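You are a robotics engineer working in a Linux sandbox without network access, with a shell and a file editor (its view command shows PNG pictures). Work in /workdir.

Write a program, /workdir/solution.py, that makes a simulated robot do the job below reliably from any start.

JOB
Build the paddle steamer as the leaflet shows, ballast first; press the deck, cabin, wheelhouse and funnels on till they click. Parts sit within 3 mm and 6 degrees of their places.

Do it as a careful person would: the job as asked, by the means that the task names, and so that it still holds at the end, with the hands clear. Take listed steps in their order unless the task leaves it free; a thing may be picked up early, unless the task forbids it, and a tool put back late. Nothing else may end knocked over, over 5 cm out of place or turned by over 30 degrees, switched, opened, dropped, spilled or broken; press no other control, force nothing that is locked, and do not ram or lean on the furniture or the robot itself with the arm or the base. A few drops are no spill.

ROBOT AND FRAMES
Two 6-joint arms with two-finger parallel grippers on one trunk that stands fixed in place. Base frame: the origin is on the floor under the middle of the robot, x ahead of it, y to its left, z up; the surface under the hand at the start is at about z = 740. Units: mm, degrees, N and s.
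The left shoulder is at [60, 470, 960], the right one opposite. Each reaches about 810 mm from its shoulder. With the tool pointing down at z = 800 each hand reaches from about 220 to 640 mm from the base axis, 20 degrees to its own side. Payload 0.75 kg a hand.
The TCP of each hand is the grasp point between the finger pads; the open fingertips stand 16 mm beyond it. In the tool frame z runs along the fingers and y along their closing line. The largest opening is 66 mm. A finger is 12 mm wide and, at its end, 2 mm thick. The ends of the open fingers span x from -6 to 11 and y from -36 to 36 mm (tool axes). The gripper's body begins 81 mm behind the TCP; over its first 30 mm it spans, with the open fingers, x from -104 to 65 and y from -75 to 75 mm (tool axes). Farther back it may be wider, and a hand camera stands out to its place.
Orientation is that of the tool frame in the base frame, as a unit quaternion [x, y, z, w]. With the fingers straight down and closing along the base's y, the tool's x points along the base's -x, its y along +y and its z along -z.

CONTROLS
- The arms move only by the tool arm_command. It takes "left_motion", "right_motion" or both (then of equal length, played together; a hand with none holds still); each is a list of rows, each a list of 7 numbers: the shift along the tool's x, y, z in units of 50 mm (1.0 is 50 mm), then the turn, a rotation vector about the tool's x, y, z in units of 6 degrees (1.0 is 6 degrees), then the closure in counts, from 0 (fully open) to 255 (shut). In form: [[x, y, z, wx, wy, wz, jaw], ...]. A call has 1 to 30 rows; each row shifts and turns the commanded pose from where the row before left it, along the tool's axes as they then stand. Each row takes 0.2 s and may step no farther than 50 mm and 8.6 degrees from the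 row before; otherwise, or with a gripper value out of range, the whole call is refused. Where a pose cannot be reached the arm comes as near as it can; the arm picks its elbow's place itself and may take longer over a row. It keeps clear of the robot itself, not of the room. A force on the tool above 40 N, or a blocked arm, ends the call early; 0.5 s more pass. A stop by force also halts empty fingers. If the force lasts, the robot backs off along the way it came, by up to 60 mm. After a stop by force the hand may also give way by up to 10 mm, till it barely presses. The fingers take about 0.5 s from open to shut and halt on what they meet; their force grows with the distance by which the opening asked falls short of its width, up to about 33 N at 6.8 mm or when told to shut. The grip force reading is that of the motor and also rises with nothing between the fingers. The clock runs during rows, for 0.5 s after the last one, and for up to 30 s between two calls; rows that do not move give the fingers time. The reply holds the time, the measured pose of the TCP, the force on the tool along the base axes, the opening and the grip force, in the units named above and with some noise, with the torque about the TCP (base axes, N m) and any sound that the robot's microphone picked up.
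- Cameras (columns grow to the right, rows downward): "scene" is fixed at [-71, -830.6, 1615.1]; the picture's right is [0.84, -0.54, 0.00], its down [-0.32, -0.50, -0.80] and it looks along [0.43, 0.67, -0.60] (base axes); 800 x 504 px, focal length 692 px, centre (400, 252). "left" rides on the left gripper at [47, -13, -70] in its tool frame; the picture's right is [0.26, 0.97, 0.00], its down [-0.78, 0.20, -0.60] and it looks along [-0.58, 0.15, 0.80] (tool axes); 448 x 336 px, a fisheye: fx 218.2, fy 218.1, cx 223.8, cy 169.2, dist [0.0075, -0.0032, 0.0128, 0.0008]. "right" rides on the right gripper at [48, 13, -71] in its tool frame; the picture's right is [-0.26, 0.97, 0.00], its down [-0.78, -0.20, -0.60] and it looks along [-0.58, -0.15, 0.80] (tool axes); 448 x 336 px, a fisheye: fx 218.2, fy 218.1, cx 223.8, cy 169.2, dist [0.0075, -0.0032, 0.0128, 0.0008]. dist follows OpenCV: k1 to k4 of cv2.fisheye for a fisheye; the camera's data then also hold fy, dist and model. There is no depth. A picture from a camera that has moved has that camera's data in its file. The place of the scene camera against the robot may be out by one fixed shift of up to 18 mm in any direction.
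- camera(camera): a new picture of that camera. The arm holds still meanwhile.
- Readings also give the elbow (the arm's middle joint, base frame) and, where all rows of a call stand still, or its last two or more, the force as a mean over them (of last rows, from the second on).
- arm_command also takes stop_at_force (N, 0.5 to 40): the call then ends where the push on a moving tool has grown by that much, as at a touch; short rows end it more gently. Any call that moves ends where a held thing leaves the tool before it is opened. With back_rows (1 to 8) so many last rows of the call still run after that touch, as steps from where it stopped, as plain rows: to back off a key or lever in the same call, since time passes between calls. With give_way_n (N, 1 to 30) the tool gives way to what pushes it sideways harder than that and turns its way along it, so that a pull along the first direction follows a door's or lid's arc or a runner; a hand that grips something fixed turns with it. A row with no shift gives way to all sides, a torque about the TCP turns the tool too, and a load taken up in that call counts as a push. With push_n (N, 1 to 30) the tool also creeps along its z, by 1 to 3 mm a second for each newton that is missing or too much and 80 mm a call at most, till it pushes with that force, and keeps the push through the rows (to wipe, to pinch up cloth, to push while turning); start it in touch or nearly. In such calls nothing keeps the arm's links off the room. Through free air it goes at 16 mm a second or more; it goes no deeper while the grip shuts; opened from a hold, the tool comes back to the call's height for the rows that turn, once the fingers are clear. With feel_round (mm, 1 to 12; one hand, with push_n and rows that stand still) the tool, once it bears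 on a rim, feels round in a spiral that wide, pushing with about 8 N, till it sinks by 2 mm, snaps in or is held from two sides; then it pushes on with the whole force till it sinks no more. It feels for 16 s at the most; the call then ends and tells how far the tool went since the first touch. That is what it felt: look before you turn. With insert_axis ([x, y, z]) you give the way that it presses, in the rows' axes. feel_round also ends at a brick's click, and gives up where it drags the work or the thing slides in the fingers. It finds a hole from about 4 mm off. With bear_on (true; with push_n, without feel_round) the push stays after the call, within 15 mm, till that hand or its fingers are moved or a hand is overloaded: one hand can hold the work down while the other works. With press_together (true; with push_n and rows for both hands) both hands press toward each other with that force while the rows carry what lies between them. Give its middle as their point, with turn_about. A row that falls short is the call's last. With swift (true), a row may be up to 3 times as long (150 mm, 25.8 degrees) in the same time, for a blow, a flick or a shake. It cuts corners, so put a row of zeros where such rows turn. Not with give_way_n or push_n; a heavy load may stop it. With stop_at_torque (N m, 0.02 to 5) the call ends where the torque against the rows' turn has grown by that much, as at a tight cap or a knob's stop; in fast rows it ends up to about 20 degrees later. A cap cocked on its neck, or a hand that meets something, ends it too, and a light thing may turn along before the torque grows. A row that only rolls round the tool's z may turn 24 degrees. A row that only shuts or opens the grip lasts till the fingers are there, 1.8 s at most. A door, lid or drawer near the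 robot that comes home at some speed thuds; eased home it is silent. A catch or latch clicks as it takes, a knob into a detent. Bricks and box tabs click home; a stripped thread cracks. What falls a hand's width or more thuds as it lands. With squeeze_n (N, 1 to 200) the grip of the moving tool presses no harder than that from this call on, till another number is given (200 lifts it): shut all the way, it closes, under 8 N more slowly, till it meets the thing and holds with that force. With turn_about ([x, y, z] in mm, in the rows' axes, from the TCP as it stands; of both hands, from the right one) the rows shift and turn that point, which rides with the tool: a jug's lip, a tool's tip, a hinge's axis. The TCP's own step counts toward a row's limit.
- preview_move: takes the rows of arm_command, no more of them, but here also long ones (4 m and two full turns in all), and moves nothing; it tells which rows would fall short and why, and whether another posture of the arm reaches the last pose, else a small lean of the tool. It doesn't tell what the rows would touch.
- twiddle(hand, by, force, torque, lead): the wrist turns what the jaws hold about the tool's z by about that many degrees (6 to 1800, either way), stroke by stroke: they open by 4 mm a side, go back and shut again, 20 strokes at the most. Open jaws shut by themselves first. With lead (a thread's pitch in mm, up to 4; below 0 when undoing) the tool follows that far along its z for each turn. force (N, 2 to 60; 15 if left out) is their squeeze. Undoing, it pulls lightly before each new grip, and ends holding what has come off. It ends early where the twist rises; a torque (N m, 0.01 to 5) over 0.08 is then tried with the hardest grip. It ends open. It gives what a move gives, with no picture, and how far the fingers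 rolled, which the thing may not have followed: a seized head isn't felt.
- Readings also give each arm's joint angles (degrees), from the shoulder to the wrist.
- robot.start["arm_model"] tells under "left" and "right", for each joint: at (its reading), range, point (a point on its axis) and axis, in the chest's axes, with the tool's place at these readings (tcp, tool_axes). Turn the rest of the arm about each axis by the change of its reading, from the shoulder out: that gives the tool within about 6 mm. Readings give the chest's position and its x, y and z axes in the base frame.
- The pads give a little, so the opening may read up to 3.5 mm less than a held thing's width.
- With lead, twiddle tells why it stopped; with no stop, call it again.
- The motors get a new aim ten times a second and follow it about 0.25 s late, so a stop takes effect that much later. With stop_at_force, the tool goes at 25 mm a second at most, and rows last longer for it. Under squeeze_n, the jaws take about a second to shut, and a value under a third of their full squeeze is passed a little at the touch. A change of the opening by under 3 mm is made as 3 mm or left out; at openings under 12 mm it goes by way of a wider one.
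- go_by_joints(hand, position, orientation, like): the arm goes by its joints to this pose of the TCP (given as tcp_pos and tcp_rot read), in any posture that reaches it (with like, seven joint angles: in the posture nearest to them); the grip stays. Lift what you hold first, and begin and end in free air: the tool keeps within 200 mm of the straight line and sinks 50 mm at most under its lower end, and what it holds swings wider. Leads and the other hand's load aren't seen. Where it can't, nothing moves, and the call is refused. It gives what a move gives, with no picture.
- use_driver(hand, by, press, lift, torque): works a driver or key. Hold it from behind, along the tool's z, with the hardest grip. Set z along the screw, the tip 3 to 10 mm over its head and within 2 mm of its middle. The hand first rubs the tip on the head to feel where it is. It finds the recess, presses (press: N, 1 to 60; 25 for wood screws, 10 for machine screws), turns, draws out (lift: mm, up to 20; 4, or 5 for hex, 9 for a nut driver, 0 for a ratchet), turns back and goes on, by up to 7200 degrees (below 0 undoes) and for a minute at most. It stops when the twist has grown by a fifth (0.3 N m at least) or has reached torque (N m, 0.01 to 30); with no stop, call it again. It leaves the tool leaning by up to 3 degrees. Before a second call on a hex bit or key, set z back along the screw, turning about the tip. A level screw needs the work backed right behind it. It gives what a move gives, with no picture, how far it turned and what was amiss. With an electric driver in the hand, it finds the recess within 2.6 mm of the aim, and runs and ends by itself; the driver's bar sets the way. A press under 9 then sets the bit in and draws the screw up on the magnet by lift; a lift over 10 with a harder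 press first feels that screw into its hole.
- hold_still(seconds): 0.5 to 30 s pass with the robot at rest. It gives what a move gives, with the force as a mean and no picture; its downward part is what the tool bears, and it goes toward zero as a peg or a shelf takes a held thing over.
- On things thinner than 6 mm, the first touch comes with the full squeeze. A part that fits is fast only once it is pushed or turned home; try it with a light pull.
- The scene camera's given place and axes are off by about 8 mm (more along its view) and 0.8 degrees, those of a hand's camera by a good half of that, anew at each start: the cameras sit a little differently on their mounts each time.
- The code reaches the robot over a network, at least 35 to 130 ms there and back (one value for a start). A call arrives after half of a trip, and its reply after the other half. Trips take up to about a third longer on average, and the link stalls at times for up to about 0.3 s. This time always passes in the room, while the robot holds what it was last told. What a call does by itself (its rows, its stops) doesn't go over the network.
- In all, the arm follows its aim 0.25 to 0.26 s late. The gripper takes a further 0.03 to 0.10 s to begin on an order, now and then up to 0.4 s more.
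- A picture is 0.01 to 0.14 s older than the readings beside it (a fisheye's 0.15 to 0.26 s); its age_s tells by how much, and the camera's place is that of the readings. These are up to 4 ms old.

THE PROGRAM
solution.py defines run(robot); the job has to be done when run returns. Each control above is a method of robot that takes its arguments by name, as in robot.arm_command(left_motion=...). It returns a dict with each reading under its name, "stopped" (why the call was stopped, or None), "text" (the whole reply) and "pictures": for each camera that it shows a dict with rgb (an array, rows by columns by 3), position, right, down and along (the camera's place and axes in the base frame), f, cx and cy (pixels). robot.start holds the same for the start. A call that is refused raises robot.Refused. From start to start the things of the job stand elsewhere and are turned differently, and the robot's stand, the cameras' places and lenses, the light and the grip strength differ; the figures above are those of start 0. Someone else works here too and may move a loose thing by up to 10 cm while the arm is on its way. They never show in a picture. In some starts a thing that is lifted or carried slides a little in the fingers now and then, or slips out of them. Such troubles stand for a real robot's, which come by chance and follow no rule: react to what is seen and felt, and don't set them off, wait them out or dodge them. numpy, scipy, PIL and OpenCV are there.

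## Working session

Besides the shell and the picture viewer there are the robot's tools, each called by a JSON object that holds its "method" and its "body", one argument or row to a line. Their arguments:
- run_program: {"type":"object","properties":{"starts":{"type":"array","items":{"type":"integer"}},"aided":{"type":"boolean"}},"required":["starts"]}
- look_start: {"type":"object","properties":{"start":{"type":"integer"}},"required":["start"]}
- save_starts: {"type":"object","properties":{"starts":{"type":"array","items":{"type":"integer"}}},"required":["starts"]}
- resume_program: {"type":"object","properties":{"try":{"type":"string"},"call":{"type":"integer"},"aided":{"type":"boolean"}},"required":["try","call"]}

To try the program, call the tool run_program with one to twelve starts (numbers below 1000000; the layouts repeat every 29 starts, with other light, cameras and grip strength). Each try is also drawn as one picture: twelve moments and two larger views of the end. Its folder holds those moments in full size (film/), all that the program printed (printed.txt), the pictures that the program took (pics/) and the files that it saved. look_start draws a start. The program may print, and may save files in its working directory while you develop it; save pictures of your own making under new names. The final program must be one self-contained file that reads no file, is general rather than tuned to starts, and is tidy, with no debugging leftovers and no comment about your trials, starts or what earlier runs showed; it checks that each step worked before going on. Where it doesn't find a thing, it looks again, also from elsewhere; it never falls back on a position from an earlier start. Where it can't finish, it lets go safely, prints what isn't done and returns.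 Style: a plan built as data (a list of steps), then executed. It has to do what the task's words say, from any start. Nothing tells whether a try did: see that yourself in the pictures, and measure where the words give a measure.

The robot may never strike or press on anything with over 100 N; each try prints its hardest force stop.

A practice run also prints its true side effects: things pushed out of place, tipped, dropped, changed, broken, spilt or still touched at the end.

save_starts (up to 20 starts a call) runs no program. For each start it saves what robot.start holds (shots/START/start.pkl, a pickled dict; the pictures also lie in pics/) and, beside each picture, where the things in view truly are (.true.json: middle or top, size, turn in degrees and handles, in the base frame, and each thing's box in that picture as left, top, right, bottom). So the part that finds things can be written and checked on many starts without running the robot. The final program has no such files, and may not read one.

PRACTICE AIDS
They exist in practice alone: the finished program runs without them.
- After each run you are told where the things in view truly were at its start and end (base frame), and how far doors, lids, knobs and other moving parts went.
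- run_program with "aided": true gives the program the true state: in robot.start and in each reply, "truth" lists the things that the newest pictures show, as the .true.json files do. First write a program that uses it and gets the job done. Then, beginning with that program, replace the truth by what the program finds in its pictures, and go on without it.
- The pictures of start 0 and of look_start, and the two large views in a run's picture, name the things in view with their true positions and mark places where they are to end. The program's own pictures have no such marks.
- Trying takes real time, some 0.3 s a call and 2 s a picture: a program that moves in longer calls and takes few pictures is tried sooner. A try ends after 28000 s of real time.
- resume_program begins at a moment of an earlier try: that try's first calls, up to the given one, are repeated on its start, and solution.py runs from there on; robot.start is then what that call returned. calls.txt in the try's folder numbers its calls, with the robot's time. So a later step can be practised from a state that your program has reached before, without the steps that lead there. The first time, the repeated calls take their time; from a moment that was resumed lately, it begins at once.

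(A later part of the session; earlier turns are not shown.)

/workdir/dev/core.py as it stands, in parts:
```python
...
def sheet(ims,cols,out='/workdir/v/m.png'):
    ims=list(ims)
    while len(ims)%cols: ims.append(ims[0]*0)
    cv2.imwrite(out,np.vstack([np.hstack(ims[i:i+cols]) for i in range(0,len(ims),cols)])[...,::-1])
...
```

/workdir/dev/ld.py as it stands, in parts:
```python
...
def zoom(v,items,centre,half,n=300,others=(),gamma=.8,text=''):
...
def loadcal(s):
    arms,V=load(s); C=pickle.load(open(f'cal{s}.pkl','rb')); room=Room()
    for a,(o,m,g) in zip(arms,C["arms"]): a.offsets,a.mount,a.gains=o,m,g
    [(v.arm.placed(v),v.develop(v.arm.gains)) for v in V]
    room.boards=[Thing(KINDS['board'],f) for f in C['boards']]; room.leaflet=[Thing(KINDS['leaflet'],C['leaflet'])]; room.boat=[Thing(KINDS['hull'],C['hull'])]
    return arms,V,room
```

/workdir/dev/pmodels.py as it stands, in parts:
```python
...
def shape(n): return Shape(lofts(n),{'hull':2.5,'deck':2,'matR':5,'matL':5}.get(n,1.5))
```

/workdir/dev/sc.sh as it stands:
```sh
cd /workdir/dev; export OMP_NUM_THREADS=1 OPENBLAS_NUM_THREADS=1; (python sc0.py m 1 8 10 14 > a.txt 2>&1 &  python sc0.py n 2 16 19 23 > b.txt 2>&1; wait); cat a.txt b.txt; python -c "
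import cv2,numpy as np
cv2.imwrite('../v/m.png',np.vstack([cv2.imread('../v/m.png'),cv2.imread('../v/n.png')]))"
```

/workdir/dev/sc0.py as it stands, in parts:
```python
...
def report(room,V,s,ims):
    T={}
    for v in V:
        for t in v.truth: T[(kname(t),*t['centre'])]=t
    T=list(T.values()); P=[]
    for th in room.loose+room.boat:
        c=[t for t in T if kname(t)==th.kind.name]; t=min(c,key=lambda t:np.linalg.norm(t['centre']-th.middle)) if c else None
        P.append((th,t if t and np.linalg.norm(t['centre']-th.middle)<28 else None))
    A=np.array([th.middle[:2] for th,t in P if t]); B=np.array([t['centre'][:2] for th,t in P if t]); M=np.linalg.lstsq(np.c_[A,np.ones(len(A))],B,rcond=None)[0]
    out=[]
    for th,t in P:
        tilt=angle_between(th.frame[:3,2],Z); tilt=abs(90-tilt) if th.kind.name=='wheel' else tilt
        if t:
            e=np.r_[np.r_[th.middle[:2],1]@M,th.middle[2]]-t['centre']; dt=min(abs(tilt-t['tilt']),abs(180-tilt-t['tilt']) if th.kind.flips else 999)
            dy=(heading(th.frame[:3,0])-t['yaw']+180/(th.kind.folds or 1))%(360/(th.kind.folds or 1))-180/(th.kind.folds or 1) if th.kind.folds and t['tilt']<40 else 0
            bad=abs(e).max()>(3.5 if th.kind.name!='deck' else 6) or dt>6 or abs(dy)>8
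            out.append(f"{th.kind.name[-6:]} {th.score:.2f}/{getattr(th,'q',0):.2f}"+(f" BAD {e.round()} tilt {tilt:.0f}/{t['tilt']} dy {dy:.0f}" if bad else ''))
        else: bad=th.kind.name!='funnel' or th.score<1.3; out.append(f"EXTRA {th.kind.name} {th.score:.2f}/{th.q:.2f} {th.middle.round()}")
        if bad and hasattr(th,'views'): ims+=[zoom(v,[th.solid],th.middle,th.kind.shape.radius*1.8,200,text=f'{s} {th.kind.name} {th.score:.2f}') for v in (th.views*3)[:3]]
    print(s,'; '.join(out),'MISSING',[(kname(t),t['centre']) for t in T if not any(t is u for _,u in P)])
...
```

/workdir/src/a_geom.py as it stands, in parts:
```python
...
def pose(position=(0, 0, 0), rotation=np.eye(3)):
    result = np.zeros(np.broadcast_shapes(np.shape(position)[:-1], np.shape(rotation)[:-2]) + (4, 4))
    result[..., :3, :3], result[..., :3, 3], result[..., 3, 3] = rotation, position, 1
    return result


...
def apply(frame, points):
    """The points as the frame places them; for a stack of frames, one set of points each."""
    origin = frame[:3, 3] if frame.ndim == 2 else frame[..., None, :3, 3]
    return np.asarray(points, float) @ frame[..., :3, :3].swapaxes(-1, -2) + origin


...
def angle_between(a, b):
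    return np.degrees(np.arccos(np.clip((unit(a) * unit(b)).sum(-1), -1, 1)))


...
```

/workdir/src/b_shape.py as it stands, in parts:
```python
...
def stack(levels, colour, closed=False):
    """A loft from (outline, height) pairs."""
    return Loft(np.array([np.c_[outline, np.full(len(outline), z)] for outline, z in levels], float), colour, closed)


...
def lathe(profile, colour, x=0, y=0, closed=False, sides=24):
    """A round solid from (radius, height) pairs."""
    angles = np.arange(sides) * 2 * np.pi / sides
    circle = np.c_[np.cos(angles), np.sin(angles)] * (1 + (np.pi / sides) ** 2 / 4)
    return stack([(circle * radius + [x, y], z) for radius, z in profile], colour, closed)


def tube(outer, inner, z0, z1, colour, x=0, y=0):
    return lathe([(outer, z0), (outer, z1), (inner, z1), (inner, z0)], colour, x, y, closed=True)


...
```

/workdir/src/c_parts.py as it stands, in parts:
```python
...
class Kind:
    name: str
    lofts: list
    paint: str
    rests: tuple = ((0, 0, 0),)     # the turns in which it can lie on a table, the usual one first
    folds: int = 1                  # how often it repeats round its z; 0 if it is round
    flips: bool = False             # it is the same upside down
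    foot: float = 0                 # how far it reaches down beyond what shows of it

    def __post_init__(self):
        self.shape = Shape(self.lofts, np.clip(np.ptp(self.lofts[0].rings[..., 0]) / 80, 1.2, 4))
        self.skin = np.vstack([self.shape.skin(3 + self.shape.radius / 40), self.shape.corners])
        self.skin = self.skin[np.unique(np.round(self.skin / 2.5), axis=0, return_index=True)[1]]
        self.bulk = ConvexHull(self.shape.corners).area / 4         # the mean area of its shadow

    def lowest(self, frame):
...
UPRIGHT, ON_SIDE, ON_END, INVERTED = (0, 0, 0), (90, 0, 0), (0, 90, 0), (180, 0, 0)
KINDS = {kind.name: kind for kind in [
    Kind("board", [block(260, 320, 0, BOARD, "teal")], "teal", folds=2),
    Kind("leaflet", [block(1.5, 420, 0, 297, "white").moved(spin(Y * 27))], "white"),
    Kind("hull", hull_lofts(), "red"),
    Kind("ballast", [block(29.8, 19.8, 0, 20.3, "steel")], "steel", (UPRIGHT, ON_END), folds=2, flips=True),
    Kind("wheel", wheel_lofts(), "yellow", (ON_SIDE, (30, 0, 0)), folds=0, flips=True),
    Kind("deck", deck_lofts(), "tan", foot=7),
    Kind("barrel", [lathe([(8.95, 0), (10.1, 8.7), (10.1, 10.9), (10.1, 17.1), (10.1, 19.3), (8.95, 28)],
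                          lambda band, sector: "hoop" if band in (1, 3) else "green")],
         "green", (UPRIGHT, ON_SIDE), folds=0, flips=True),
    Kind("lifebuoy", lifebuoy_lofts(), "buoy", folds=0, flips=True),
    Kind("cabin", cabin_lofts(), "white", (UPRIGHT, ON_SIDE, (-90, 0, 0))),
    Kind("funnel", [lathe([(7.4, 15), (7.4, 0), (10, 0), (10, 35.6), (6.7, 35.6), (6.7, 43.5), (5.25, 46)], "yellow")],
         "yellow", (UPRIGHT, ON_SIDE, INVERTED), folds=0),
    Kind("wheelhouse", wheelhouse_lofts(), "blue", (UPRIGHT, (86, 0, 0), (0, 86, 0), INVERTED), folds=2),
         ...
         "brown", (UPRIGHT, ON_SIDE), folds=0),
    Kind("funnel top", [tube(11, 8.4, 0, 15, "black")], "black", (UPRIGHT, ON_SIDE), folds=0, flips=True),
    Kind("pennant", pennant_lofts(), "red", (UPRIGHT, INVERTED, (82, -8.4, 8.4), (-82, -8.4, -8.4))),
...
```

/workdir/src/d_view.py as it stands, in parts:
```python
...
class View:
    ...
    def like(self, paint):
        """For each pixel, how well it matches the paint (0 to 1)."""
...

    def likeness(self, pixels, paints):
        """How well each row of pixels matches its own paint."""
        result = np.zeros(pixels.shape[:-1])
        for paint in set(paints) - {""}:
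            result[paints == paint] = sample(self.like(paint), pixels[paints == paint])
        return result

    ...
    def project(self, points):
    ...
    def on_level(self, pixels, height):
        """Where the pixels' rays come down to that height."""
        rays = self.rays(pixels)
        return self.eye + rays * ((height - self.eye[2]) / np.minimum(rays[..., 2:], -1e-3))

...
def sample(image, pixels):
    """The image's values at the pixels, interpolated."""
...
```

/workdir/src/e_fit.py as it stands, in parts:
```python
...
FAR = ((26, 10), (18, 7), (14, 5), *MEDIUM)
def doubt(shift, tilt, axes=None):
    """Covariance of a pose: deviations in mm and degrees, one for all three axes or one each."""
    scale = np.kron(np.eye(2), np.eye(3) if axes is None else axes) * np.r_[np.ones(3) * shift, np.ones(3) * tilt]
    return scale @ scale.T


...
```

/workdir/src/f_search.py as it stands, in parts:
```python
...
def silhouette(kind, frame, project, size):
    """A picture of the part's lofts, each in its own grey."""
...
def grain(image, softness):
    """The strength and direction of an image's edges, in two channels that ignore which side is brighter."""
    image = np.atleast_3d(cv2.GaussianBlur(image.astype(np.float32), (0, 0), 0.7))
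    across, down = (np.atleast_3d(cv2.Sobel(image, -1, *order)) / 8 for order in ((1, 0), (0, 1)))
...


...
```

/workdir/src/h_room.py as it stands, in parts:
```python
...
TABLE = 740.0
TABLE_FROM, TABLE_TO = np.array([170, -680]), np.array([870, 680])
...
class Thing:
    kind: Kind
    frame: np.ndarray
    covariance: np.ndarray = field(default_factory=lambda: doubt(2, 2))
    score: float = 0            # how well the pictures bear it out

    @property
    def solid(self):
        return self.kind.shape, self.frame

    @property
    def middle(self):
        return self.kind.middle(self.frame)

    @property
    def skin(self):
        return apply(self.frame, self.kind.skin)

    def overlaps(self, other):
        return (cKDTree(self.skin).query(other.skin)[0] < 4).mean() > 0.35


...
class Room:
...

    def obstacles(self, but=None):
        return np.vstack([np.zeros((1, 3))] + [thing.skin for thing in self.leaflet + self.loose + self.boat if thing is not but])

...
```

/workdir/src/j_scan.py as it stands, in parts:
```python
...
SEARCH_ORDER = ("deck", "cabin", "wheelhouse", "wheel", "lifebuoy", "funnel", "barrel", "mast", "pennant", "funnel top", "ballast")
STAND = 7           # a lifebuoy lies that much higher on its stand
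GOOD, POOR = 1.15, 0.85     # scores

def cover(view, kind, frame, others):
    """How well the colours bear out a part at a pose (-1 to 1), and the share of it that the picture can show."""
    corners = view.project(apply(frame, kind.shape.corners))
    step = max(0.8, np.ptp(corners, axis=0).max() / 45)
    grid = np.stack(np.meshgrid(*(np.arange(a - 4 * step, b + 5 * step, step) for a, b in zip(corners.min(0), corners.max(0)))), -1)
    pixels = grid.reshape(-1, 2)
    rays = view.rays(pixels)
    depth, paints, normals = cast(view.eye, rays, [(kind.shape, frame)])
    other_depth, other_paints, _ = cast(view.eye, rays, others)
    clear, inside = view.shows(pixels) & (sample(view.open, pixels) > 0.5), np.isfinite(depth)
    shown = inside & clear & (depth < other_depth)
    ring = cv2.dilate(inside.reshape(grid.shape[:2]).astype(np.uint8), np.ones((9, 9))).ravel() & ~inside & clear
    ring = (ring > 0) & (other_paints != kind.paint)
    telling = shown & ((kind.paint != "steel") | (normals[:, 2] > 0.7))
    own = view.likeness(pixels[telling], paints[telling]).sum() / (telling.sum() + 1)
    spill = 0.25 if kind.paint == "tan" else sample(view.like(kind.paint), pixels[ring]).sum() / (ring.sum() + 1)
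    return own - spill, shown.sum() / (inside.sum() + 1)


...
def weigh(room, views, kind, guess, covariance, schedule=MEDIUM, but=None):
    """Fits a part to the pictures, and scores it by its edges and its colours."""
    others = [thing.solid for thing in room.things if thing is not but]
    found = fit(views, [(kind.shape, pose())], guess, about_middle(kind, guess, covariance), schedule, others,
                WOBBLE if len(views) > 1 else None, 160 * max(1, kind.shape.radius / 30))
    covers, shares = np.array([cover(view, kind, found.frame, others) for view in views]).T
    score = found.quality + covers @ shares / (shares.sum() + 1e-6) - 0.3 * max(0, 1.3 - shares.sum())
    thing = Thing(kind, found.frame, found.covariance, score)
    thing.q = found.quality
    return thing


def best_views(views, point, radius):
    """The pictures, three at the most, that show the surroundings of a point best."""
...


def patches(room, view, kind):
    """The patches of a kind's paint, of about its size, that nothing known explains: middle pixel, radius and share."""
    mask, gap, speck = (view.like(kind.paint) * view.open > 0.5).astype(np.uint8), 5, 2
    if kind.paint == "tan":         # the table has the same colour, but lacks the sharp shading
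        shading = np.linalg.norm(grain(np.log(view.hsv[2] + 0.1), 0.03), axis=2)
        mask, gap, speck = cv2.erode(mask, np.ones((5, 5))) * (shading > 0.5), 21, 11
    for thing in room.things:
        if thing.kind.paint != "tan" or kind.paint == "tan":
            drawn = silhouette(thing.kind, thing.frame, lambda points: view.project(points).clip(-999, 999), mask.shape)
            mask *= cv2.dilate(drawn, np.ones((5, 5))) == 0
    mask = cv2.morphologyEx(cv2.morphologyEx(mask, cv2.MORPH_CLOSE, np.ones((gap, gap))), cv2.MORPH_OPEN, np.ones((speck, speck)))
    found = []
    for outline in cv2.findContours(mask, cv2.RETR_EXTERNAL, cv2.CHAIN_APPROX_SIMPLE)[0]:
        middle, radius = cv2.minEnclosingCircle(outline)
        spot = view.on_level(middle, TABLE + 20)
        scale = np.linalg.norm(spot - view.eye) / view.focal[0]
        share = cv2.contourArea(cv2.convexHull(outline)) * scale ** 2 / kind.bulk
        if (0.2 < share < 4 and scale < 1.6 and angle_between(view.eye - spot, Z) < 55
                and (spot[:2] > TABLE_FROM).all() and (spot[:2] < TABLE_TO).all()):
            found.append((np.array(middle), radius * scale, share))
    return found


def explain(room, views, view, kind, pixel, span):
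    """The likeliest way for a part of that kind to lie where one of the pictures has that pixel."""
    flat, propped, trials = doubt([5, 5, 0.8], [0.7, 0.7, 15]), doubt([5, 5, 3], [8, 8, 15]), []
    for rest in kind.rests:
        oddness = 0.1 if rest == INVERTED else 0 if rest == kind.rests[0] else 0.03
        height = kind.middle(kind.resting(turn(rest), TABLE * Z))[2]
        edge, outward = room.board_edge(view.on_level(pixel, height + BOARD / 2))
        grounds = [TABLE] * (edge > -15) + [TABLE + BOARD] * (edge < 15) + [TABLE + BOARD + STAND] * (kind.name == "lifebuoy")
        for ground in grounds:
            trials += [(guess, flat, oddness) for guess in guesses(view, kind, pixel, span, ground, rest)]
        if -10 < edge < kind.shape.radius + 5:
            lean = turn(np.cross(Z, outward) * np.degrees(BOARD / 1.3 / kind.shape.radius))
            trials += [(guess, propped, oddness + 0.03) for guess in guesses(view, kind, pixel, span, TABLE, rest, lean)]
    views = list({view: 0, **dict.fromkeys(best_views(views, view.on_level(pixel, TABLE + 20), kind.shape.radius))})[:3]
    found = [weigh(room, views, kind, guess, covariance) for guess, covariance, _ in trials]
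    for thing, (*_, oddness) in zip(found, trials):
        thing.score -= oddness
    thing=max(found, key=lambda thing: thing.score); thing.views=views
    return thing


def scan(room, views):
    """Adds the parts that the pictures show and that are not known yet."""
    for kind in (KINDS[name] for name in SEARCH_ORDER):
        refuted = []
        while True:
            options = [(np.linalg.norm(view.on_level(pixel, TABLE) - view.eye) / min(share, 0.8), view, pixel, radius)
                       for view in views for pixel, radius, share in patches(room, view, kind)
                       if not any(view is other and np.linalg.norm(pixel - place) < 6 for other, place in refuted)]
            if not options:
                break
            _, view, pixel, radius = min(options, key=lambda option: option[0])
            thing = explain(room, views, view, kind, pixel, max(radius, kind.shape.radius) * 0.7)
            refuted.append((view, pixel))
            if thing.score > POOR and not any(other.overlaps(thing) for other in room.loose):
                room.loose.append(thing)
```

View /workdir/v/m.png

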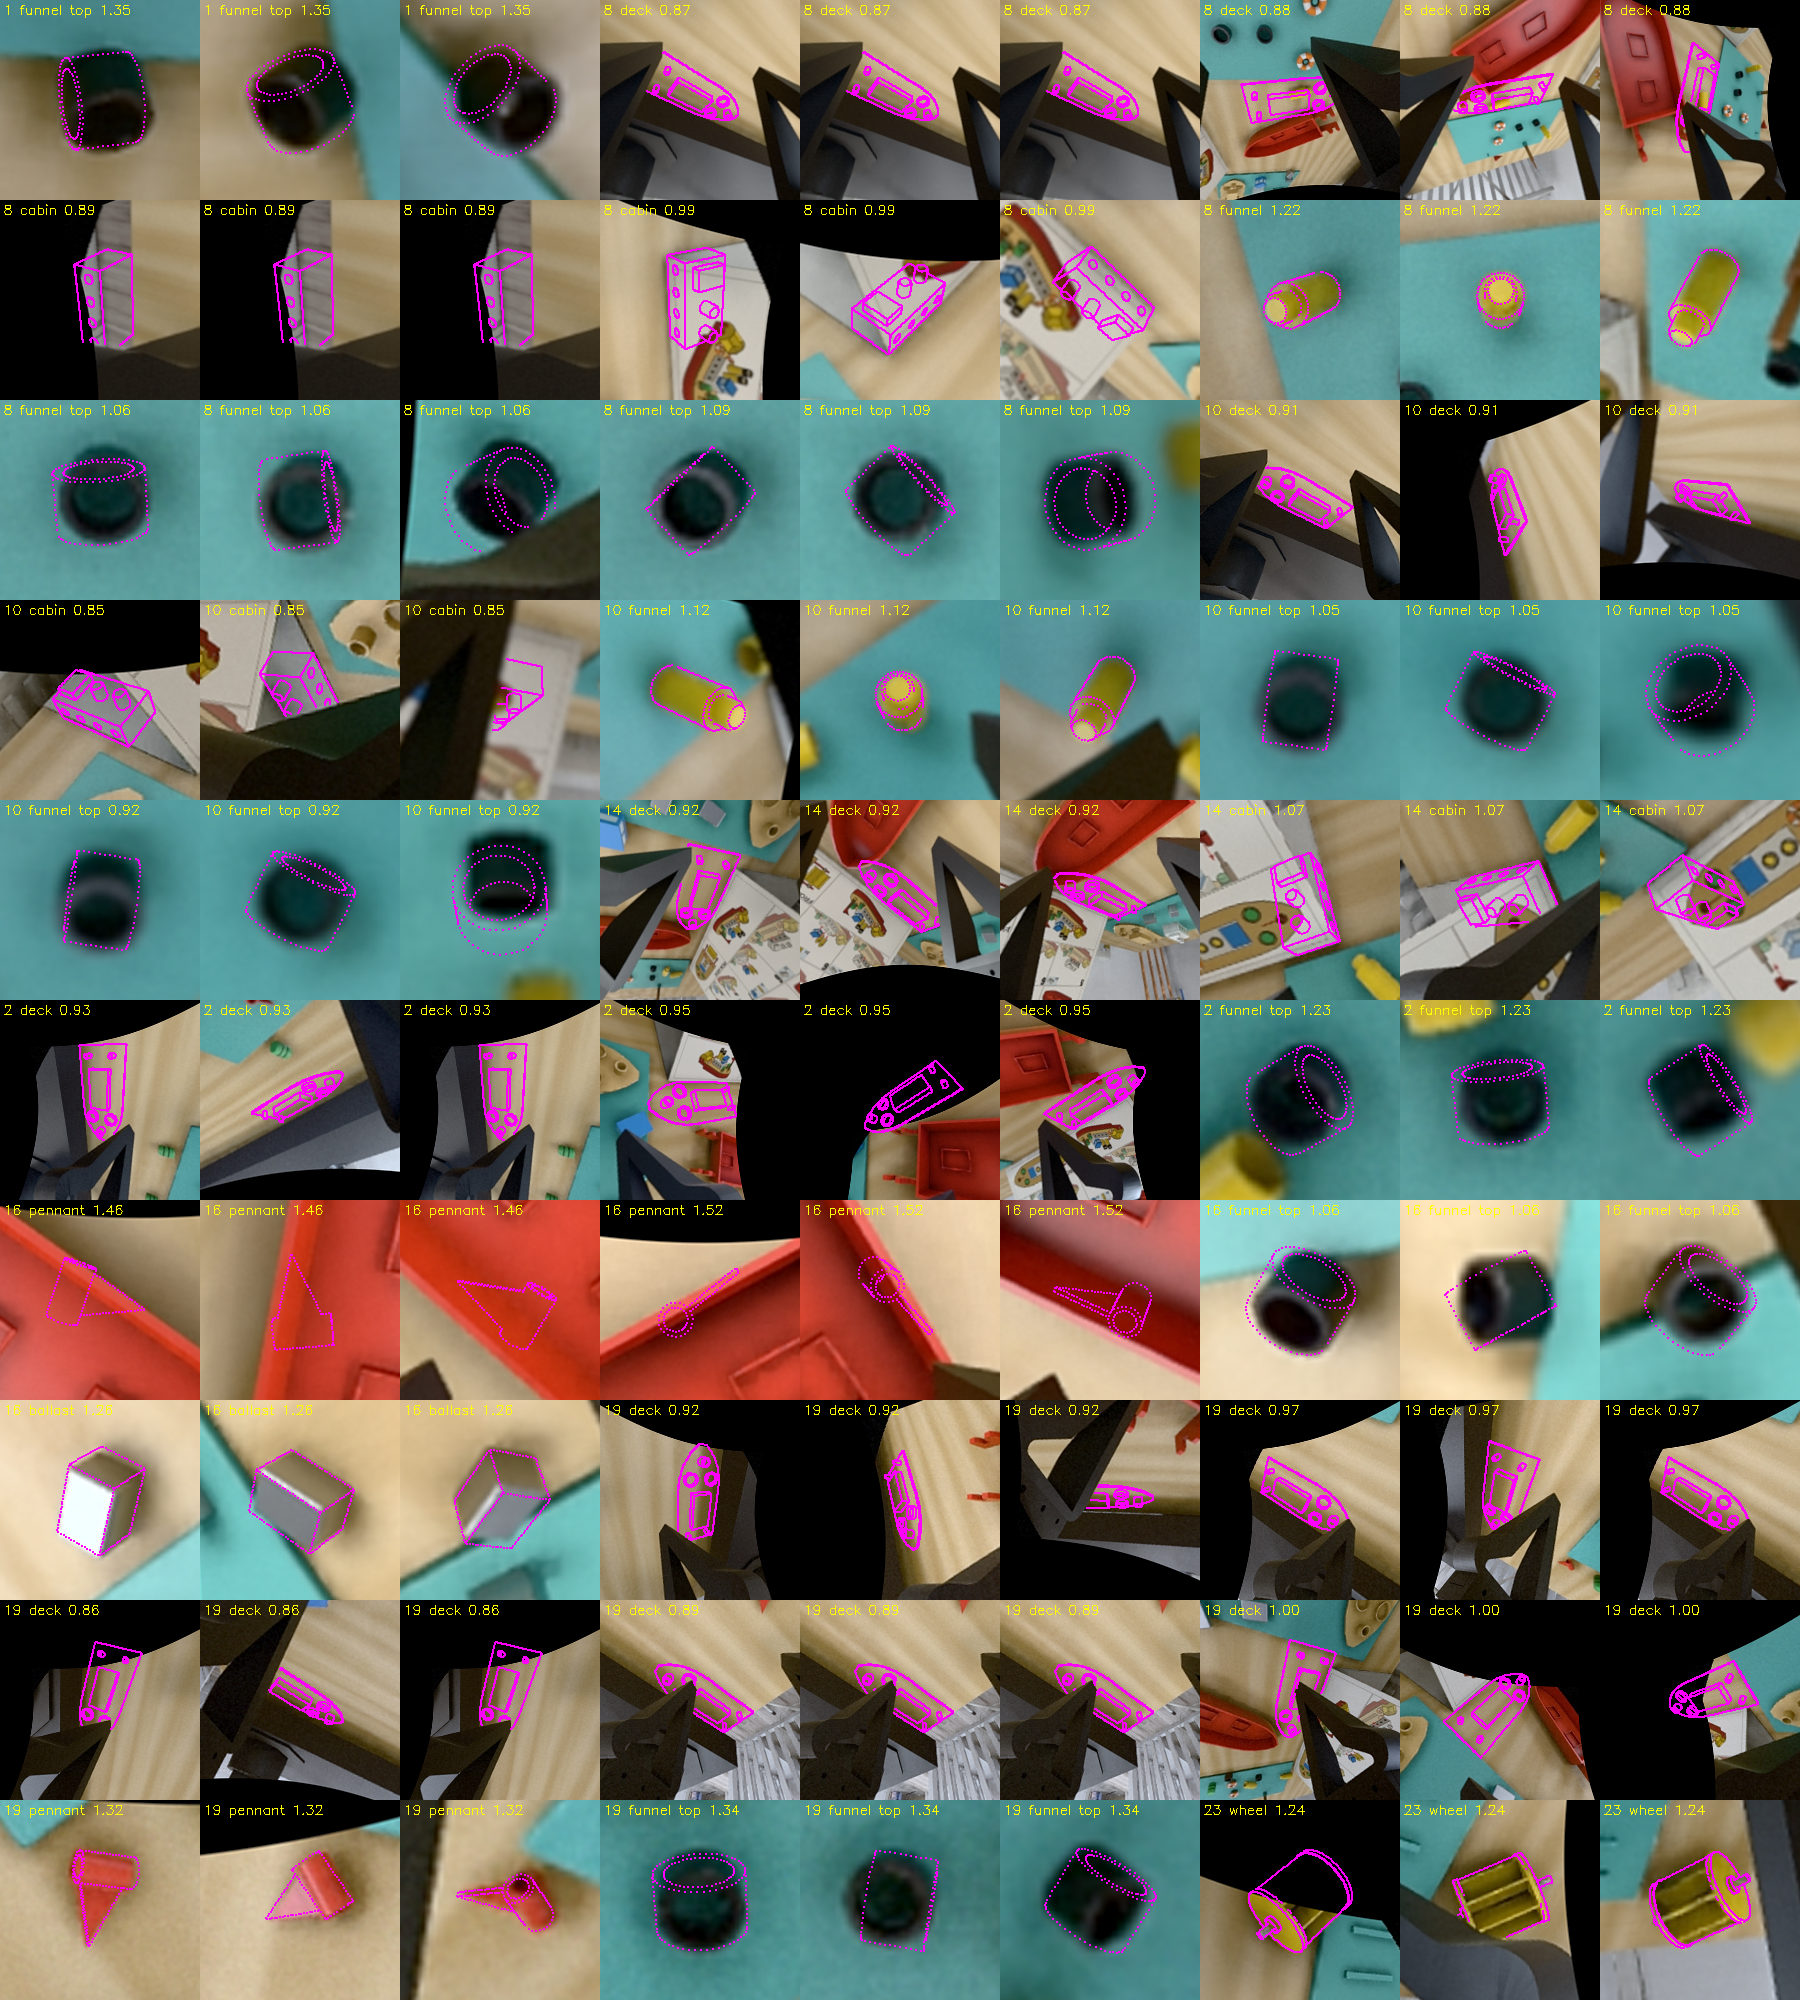

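```bash
cd /workdir && python - <<'E'
p='src/c_parts.py'; s=open(p).read()
s=s.replace('''    Kind("funnel top", [tube(11, 8.4, 0, 15, "black")], "black", (UPRIGHT, ON_SIDE), folds=0, flips=True),''',
'''    Kind("funnel top", [lathe([(8.4, 7), (8.4, 0), (11, 0), (11, 15), (8.4, 15), (8.4, 8)], "black")],   # its bore looks dark
         "black", (UPRIGHT, ON_SIDE), folds=0, flips=True),''')
open(p,'w').write(s)
p='src/j_scan.py'; s=open(p).read()
s=s.replace('''    own = view.likeness(pixels[telling], paints[telling]).sum() / (telling.sum() + 1)
''','''    own = view.likeness(pixels[telling], paints[telling]) @ (other_paints[telling] != kind.paint) / (telling.sum() + 1)
''')
a=s.index('def scan')
s=s[:a]+'''def scan(room, views):
    """Looks through the pictures for the parts that are still to be fitted and not well known yet."""
    for kind in (KINDS[name] for name in SEARCH_ORDER):
        tried = []
        while sum(thing.score > GOOD for thing in room.lying(kind)) < room.wanted(kind):
            options = [(np.linalg.norm(view.on_level(pixel, TABLE) - view.eye) / min(share, 0.8), view, pixel, radius)
                       for view in views for pixel, radius, share in patches(room, view, kind)
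                       if not any(view is other and np.linalg.norm(pixel - place) < 6 for other, place in tried)]
            if not options or len(tried) > 7:
                break
            _, view, pixel, radius = min(options, key=lambda option: option[0])
            tried.append((view, pixel))
            thing = explain(room, views, view, kind, pixel, max(radius, kind.shape.radius) * 0.7)
            if thing.score > kind.least - 0.3 and not any(other.overlaps(thing) for other in room.things):
                room.loose.append(thing)
                for extra in room.lying(kind)[room.wanted(kind):]:
                    room.loose.remove(extra)
'''
s=s.replace("GOOD, POOR = 1.15, 0.85     # scores","GOOD = 1.2          # a score that leaves no doubt")
open(p,'w').write(s)
p='src/c_parts.py'; s=open(p).read()
s=s.replace('''    foot: float = 0 ''','''    count: int = 1                  # how many of them the boat has
    least: float = 0.95             # the score that a close look at one has to reach
    foot: float = 0 ''')
s=s.replace('"tan", foot=7)','"tan", least=1.2, foot=7)').replace('(-90, 0, 0))),\n    Kind("funnel"','(-90, 0, 0)), least=1.2),\n    Kind("funnel"')
s=s.replace('(UPRIGHT, ON_END), folds=2, flips=True)','(UPRIGHT, ON_END), folds=2, flips=True, count=2)').replace('"green", (UPRIGHT, ON_SIDE), folds=0, flips=True)','"green", (UPRIGHT, ON_SIDE), folds=0, flips=True, count=2)')
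s=s.replace('"buoy", folds=0, flips=True)','"buoy", folds=0, flips=True, count=2)').replace('(UPRIGHT, ON_SIDE, INVERTED), folds=0)','(UPRIGHT, ON_SIDE, INVERTED), folds=0, count=2)').replace('"black", (UPRIGHT, ON_SIDE), folds=0, flips=True)','"black", (UPRIGHT, ON_SIDE), folds=0, flips=True, count=2)')
open(p,'w').write(s)
p='src/h_room.py'; s=open(p).read()
s=s.replace('''    def obstacles(''','''    def lying(self, kind):
        """The loose parts of a kind, the surest first."""
        return sorted((thing for thing in self.loose if thing.kind is kind), key=lambda thing: -thing.score)

    def wanted(self, kind):
        return kind.count - sum(thing.kind is kind for thing in self.boat + self.held)

    def obstacles(''')
open(p,'w').write(s)
p='dev/sc0.py'; s=open(p).read()
s=s.replace("        if bad and hasattr","        if (bad or th.score<1.02) and hasattr")
open(p,'w').write(s)
E
bash dev/sc.sh
```

```text
1 deck 1.40/0.70; cabin 1.59/0.69; lhouse 1.40/0.56; wheel 1.28/0.53; febuoy 1.26/0.63; febuoy 1.10/0.60; EXTRA funnel 1.47/0.79 [ 679. -304.  758.]; funnel 0.79/0.35 BAD [ 2.  6. -8.] tilt 90/90 dy 0; barrel 0.82/0.32 BAD [3. 2. 2.] tilt 17/0 dy 0; barrel 1.00/0.35; mast 1.27/0.55; ennant 0.98/0.47; el top 1.44/0.70; el top 1.43/0.69; allast 1.22/0.46; allast 1.23/0.40; hull 0.00/0.00 MISSING []
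  time 13
8 deck 1.45/0.74; cabin 1.59/0.73; lhouse 1.31/0.58; wheel 1.34/0.55; febuoy 1.21/0.60; febuoy 1.19/0.57; funnel 1.47/0.64; EXTRA funnel 1.22/0.53 [ 658. -286.  771.]; barrel 1.03/0.41; barrel 0.95/0.38; EXTRA mast 0.76/0.20 [443. -44. 746.]; ennant 0.96/0.45; el top 1.40/0.65; el top 1.31/0.60; allast 1.33/0.47; allast 1.31/0.48; hull 0.00/0.00 MISSING [('mast', [610.0, -360.0, 796.0])]
  time 9
10 deck 1.41/0.71; cabin 1.54/0.74; lhouse 1.55/0.66; wheel 1.43/0.60; febuoy 1.14/0.50; febuoy 1.21/0.55; funnel 1.30/0.58; EXTRA funnel 1.12/0.43 [ 671. -272.  771.]; barrel 1.12/0.39; barrel 1.17/0.45; mast 0.92/0.39; ennant 1.27/0.53; el top 1.09/0.42 BAD [-1. -1.  4.] tilt 90/0 dy 0; el top 1.06/0.42; allast 1.21/0.48; allast 1.13/0.44; hull 0.00/0.00 MISSING []
  time 12
14 deck 1.41/0.69; cabin 1.53/0.72; lhouse 1.36/0.57; wheel 1.51/0.63; febuoy 1.34/0.66; febuoy 1.34/0.66; funnel 1.50/0.71; EXTRA funnel 1.45/0.63 [ 666. -230.  758.]; barrel 1.31/0.49; barrel 0.88/0.33; ennant 1.57/0.72; el top 1.51/0.68; el top 1.52/0.69; allast 1.37/0.58; allast 1.20/0.46; hull 0.00/0.00 MISSING [('mast', [610.0, -360.0, 796.0])]
  time 12
2 deck 1.46/0.75; cabin 1.42/0.63; lhouse 1.43/0.58; wheel 1.57/0.69; febuoy 1.15/0.57; funnel 1.55/0.72; funnel 1.46/0.71; barrel 1.12/0.42; barrel 1.16/0.45; ennant 1.47/0.67; el top 1.52/0.69; el top 1.48/0.68; allast 1.18/0.44; allast 1.11/0.40; hull 0.00/0.00 MISSING [('lifebuoy', [496.0, -383.0, 760.0]), ('mast', [605.0, -469.0, 796.0])]
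  time 11
16 deck 1.49/0.80; cabin 1.58/0.72; lhouse 1.29/0.58; wheel 1.51/0.67; febuoy 1.25/0.53; febuoy 1.32/0.55; EXTRA funnel 1.32/0.67 [ 631. -336.  758.]; funnel 1.41/0.69; barrel 1.22/0.48; barrel 1.24/0.47; mast 0.76/0.30; ennant 1.01/0.44; el top 1.13/0.53; el top 1.01/0.47; allast 1.26/0.50 BAD [-1.  0. -1.] tilt 0/90 dy 0; allast 1.24/0.52; hull 0.00/0.00 MISSING []
  time 11
19 deck 1.39/0.69; cabin 1.72/0.79; lhouse 1.40/0.57; wheel 1.53/0.68; febuoy 1.28/0.63; febuoy 1.19/0.61; funnel 1.50/0.75; funnel 1.26/0.64; barrel 1.31/0.54; barrel 1.08/0.46; ennant 1.32/0.58 BAD [-0. -0.  1.] tilt 82/90 dy 0; el top 1.51/0.71; el top 1.27/0.63; allast 1.32/0.46; allast 1.31/0.56; hull 0.00/0.00 MISSING [('mast', [610.0, -360.0, 796.0])]
  time 11
23 deck 1.51/0.82; cabin 1.61/0.72; lhouse 1.45/0.60; wheel 1.24/0.55 BAD [-1.  0.  1.] tilt 0/34 dy 0; febuoy 1.10/0.58; EXTRA funnel 1.45/0.66 [ 680. -238.  758.]; funnel 1.43/0.61; barrel 1.07/0.34 BAD [2. 0. 2.] tilt 10/0 dy 0; barrel 1.11/0.41; ennant 0.77/0.28; el top 1.32/0.56; el top 1.32/0.55; allast 1.51/0.58 BAD [-0.  1. -0.] tilt 0/90 dy 0; allast 1.31/0.45; hull 0.00/0.00 MISSING [('lifebuoy', [500.0, -195.0, 760.0]), ('mast', [610.0, -360.0, 796.0])]
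  time 11
```

View /workdir/v/m.png

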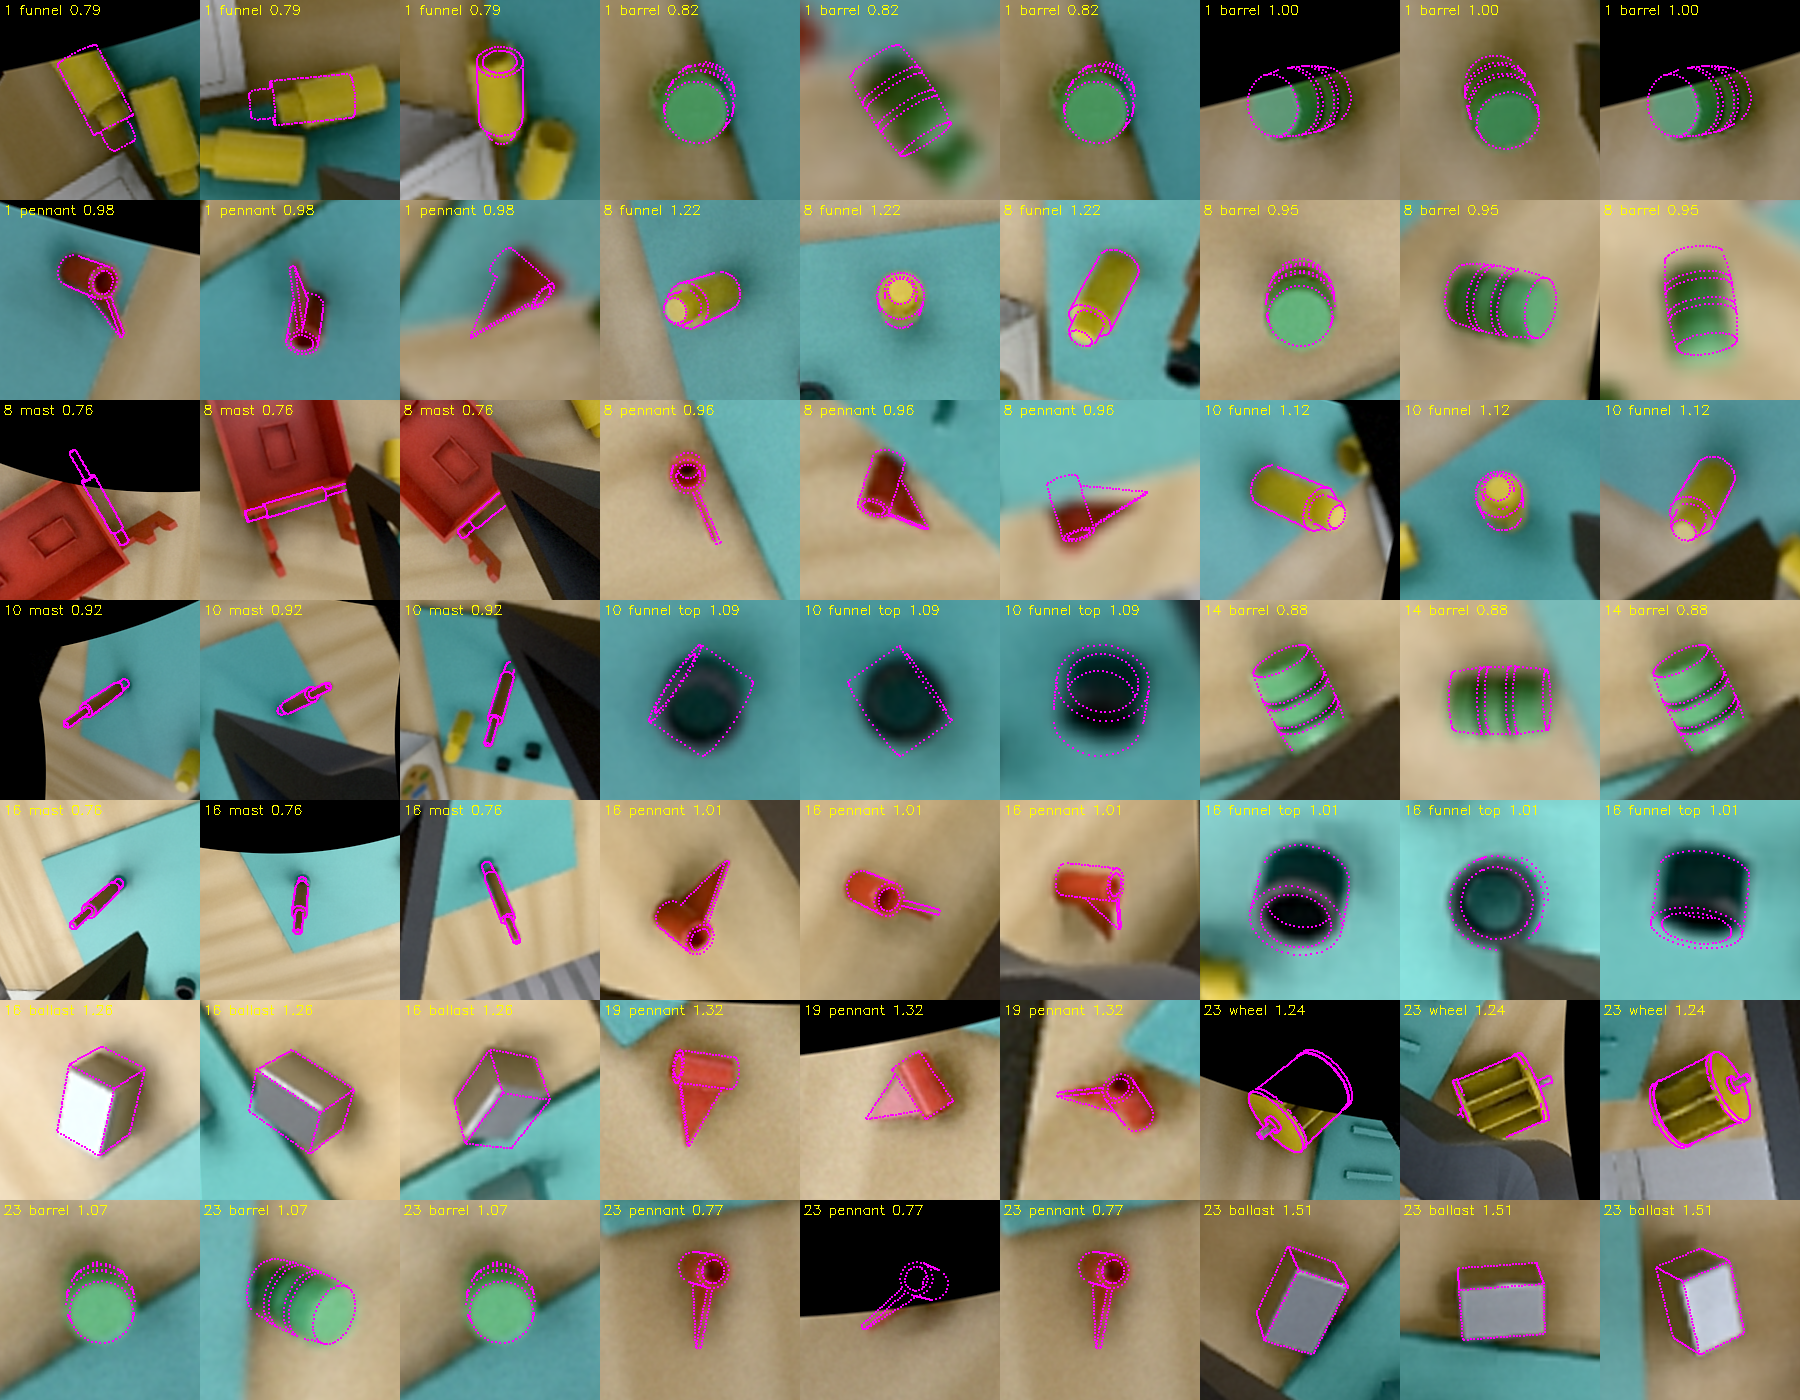

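```bash
cd /workdir/dev; export OMP_NUM_THREADS=1 OPENBLAS_NUM_THREADS=1; python - <<'E'
from ld import *
ims=[]
for s in (1,2,8,10,14,16,19,23):
    arms,V,room=loadcal(s); K=KINDS['mast']
    t=[t for v in V for t in v.truth if 'mast' in t['name']][0]; b=min(room.boards,key=lambda b:b.frame[1,3]).frame[:3,3]
    g=pose([t['centre'][0]+b[0]-540,b[1]-80,748]); vs=best_views(V,K.middle(g),30)
    th=weigh(room,vs,K,g,doubt([5,5,.5],[.5,.5,1]),FAR)
    P=[];F=[]
    for v in vs:
        px=v.project(apply(th.frame,[[0,0,z] for z in range(20,70,2)])); P.append(np.stack([sample(c,px) for c in v.hsv],1))
    for v in V[:10]:
        m=(v.like('brown')*v.open>.5); F.append(np.stack([c[m] for c in v.hsv],1))
    P=np.vstack(P);F=np.vstack(F); print(s,round(th.score,2),round(th.q,2),'mast',np.percentile(P,[10,50,90],axis=0).T.ravel(),'false',len(F),np.percentile(F,[10,50,90],axis=0).T.ravel())
    ims+=[zoom(vs[0],[],th.middle,50,240),zoom(vs[0],[th.solid],th.middle,50,240)]
sheet(ims,8)
E
```

```text
1 1.27 0.55 mast [34.13 35.81 37.54  0.84  0.9   0.95  0.18  0.24  0.27] false 53866 [28.75 39.39 41.42  0.57  0.65  0.87  0.16  0.38  0.48]
2 1.06 0.46 mast [27.34 31.33 35.68  0.58  0.76  0.87  0.21  0.26  0.32] false 40077 [26.3  36.39 39.69  0.57  0.64  0.83  0.25  0.37  0.47]
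8 1.01 0.49 mast [32.69 34.72 37.98  0.73  0.84  0.88  0.23  0.27  0.29] false 15619 [21.21 35.7  41.1   0.58  0.67  0.88  0.25  0.37  0.48]
10 0.93 0.38 mast [32.52 36.31 38.77  0.77  0.84  0.88  0.23  0.25  0.3 ] false 14022 [21.13 36.55 40.24  0.58  0.71  0.94  0.27  0.38  0.48]
14 1.03 0.5 mast [29.67 31.86 34.24  0.72  0.78  0.84  0.23  0.28  0.33] false 25032 [25.7  36.86 39.71  0.57  0.63  0.78  0.29  0.38  0.48]
16 0.76 0.3 mast [31.81 37.1  41.35  0.72  0.75  0.8   0.24  0.29  0.35] false 18311 [27.88 36.38 39.93  0.57  0.62  0.8   0.11  0.36  0.49]
19 1.15 0.51 mast [33.81 35.24 36.8   0.78  0.82  0.87  0.3   0.33  0.38] false 60996 [29.15 38.88 41.47  0.57  0.66  0.88  0.23  0.36  0.44]
23 0.91 0.39 mast [30.47 32.64 36.45  0.69  0.74  0.79  0.25  0.3   0.36] false 48714 [29.73 37.23 40.58  0.57  0.64  0.8   0.27  0.36  0.45]
```

View /workdir/v/m.png

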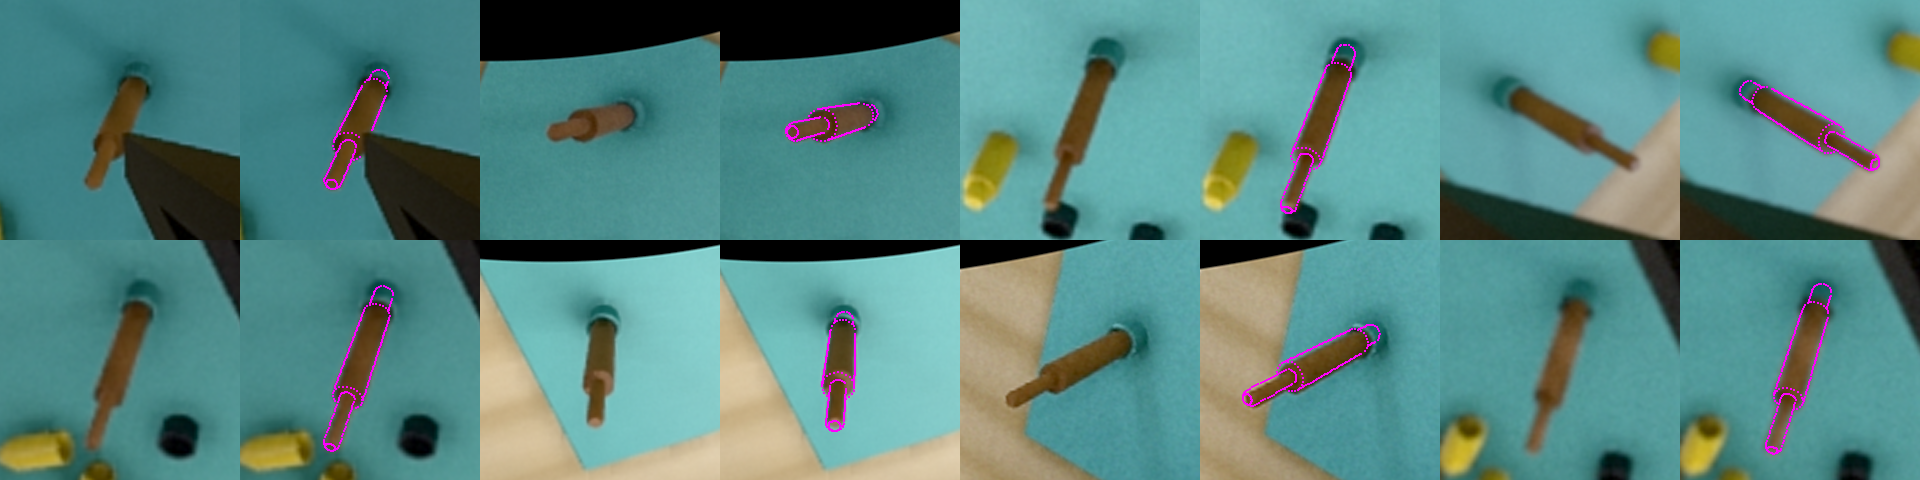

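```bash
cd /workdir && python - <<'E'
p='src/j_scan.py'; s=open(p).read()
a=s.index('def patches'); b=s.index('def explain')
s=s[:a]+'''def patches(room, view, kind):
    """The patches of a kind's paint, of about its size, that nothing known explains: promise, middle pixel and radius."""
    mask, gap, speck = (view.like(kind.paint) * view.open > 0.5).astype(np.uint8), 5, 2
    if kind.paint == "tan":         # the table has the same colour, but lacks the sharp shading
        mask, gap, speck = cv2.erode(mask, np.ones((5, 5))) * (view.crispness(0.03) > 0.5), 21, 11
    for thing in room.things:
        if thing.score > thing.kind.least and (thing.kind.paint != "tan" or kind.paint in ("tan", "brown")):
            drawn = silhouette(thing.kind, thing.frame, lambda points: view.project(points).clip(-999, 999), mask.shape)
            mask *= cv2.dilate(drawn, np.ones((7, 7))) == 0
    mask = cv2.morphologyEx(cv2.morphologyEx(mask, cv2.MORPH_CLOSE, np.ones((gap, gap))), cv2.MORPH_OPEN, np.ones((speck, speck)))
    found = []
    for outline in cv2.findContours(mask, cv2.RETR_EXTERNAL, cv2.CHAIN_APPROX_NONE)[0]:
        middle, radius = cv2.minEnclosingCircle(outline)
        spot = view.on_level(middle, TABLE + 20)
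        scale = np.linalg.norm(spot - view.eye) / view.focal[0]
        share = cv2.contourArea(cv2.convexHull(outline)) * scale ** 2 / kind.bulk
        if (0.2 < share < 4 and scale < 1.6 and angle_between(view.eye - spot, Z) < 55
                and (spot[:2] > TABLE_FROM).all() and (spot[:2] < TABLE_TO).all()):
            crisp = 1 if kind.paint == "tan" else np.percentile(sample(view.crispness(0.08), outline[:, 0]), 30)
            found.append((crisp * min(share, 0.8, 1.2 / share) / scale, np.array(middle), radius * scale))
    return found


'''+s[b:]
a=s.index('def scan')
s=s[:a]+'''def scan(room, views):
    """Looks through the pictures for the parts that are still to be fitted and not well known yet."""
    for kind in (KINDS[name] for name in SEARCH_ORDER):
        tried = []
        while sum(thing.score > GOOD for thing in room.lying(kind)) < room.wanted(kind) and len(tried) < 8:
            options = [(promise, view, pixel, radius) for view in views for promise, pixel, radius in patches(room, view, kind)
                       if not any(view is other and np.linalg.norm(pixel - place) < 6 for other, place in tried)]
            if not options:
                break
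            _, view, pixel, radius = max(options, key=lambda option: option[0])
            tried.append((view, pixel))
            room.add(explain(room, views, view, kind, pixel, max(radius, kind.shape.radius) * 0.7))
'''
s=s.replace("others = [thing.solid for thing in room.things if thing is not but]","others = [thing.solid for thing in room.things if thing is not but and thing.score > thing.kind.least]")
open(p,'w').write(s)
p='src/h_room.py'; s=open(p).read()
s=s.replace("score: float = 0            # how well the pictures bear it out","score: float = 2            # how well the pictures bear it out")
s=s.replace('''    def obstacles(''','''    def add(self, thing):
        """Takes a new find in among the loose parts, unless surer ones rule it out."""
        rivals = [other for other in self.things if other.overlaps(thing)]
        if thing.score > thing.kind.least - 0.3 and all(other in self.loose and other.score < thing.score for other in rivals):
            self.loose = [other for other in self.loose if other not in rivals] + [thing]
            extra = self.lying(thing.kind)[self.wanted(thing.kind):]
            self.loose = [other for other in self.loose if other not in extra]

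    def obstacles(''')
s=s.replace("        return (cKDTree(self.skin).query(other.skin)[0] < 4).mean() > 0.35","        near = np.linalg.norm(self.middle - other.middle) < self.kind.shape.radius + other.kind.shape.radius\n        return near and (cKDTree(self.skin).query(other.skin)[0] < 4).mean() > 0.35")
open(p,'w').write(s)
p='src/d_view.py'; s=open(p).read()
s=s.replace('''    def likeness(''','''    def crispness(self, softness):
        """For each pixel, how sharp a change of colour runs through it (0 to 1)."""
        if softness not in self.maps:
            self.maps[softness] = np.linalg.norm(grain(np.log(self.rgb + 25), softness), axis=2)
        return self.maps[softness]

    def likeness(''')
open(p,'w').write(s)
E
bash dev/sc.sh | sed 's/[a-z ]* 1\.[0-9]*\/0\.[0-9]*; //g'
```

```text
1EXTRA funnel 1.47/0.79 [ 679. -304.  758.];barrel 0.82/0.32 BAD [3. 1. 2.] tilt 17/0 dy 0;ennant 0.98/0.47;hull 2.00/0.00 MISSING []
  time 10
8EXTRA funnel 1.22/0.53 [ 658. -286.  771.];barrel 0.95/0.38; mast 0.95/0.47; ennant 0.96/0.45;hull 2.00/0.00 MISSING []
  time 9
10EXTRA funnel 1.12/0.43 [ 671. -272.  771.];mast 0.93/0.38;el top 1.09/0.42 BAD [-1. -1.  4.] tilt 90/0 dy 0;hull 2.00/0.00 MISSING []
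  time 13
14EXTRA funnel 1.41/0.63 [ 666. -230.  758.];barrel 0.90/0.39; mast 0.99/0.51;hull 2.00/0.00 MISSING []
  time 13
2 EXTRA deck 1.04/0.33 [ 809. -360.  756.];hull 2.00/0.00 MISSING [('deck', [734.0, 274.0, 761.0])]
  time 14
16EXTRA funnel 1.35/0.67 [ 631. -336.  758.];mast 0.76/0.30;allast 1.26/0.50 BAD [-1.  0. -1.] tilt 0/90 dy 0; hull 2.00/0.00 MISSING []
  time 10
19 EXTRA deck 0.97/0.23 [ 217. -336.  757.];ennant 1.32/0.58 BAD [-0. -0.  1.] tilt 82/90 dy 0;hull 2.00/0.00 MISSING [('deck', [737.0, 364.0, 761.0])]
  time 13
23wheel 1.24/0.55 BAD [-1.  0.  1.] tilt 0/34 dy 0;EXTRA funnel 1.45/0.66 [ 680. -238.  758.];barrel 1.07/0.34 BAD [2. 0. 2.] tilt 10/0 dy 0;mast 0.91/0.39; ennant 0.77/0.28;allast 1.51/0.58 BAD [-0.  1. -0.] tilt 0/90 dy 0; hull 2.00/0.00 MISSING []
  time 13
```

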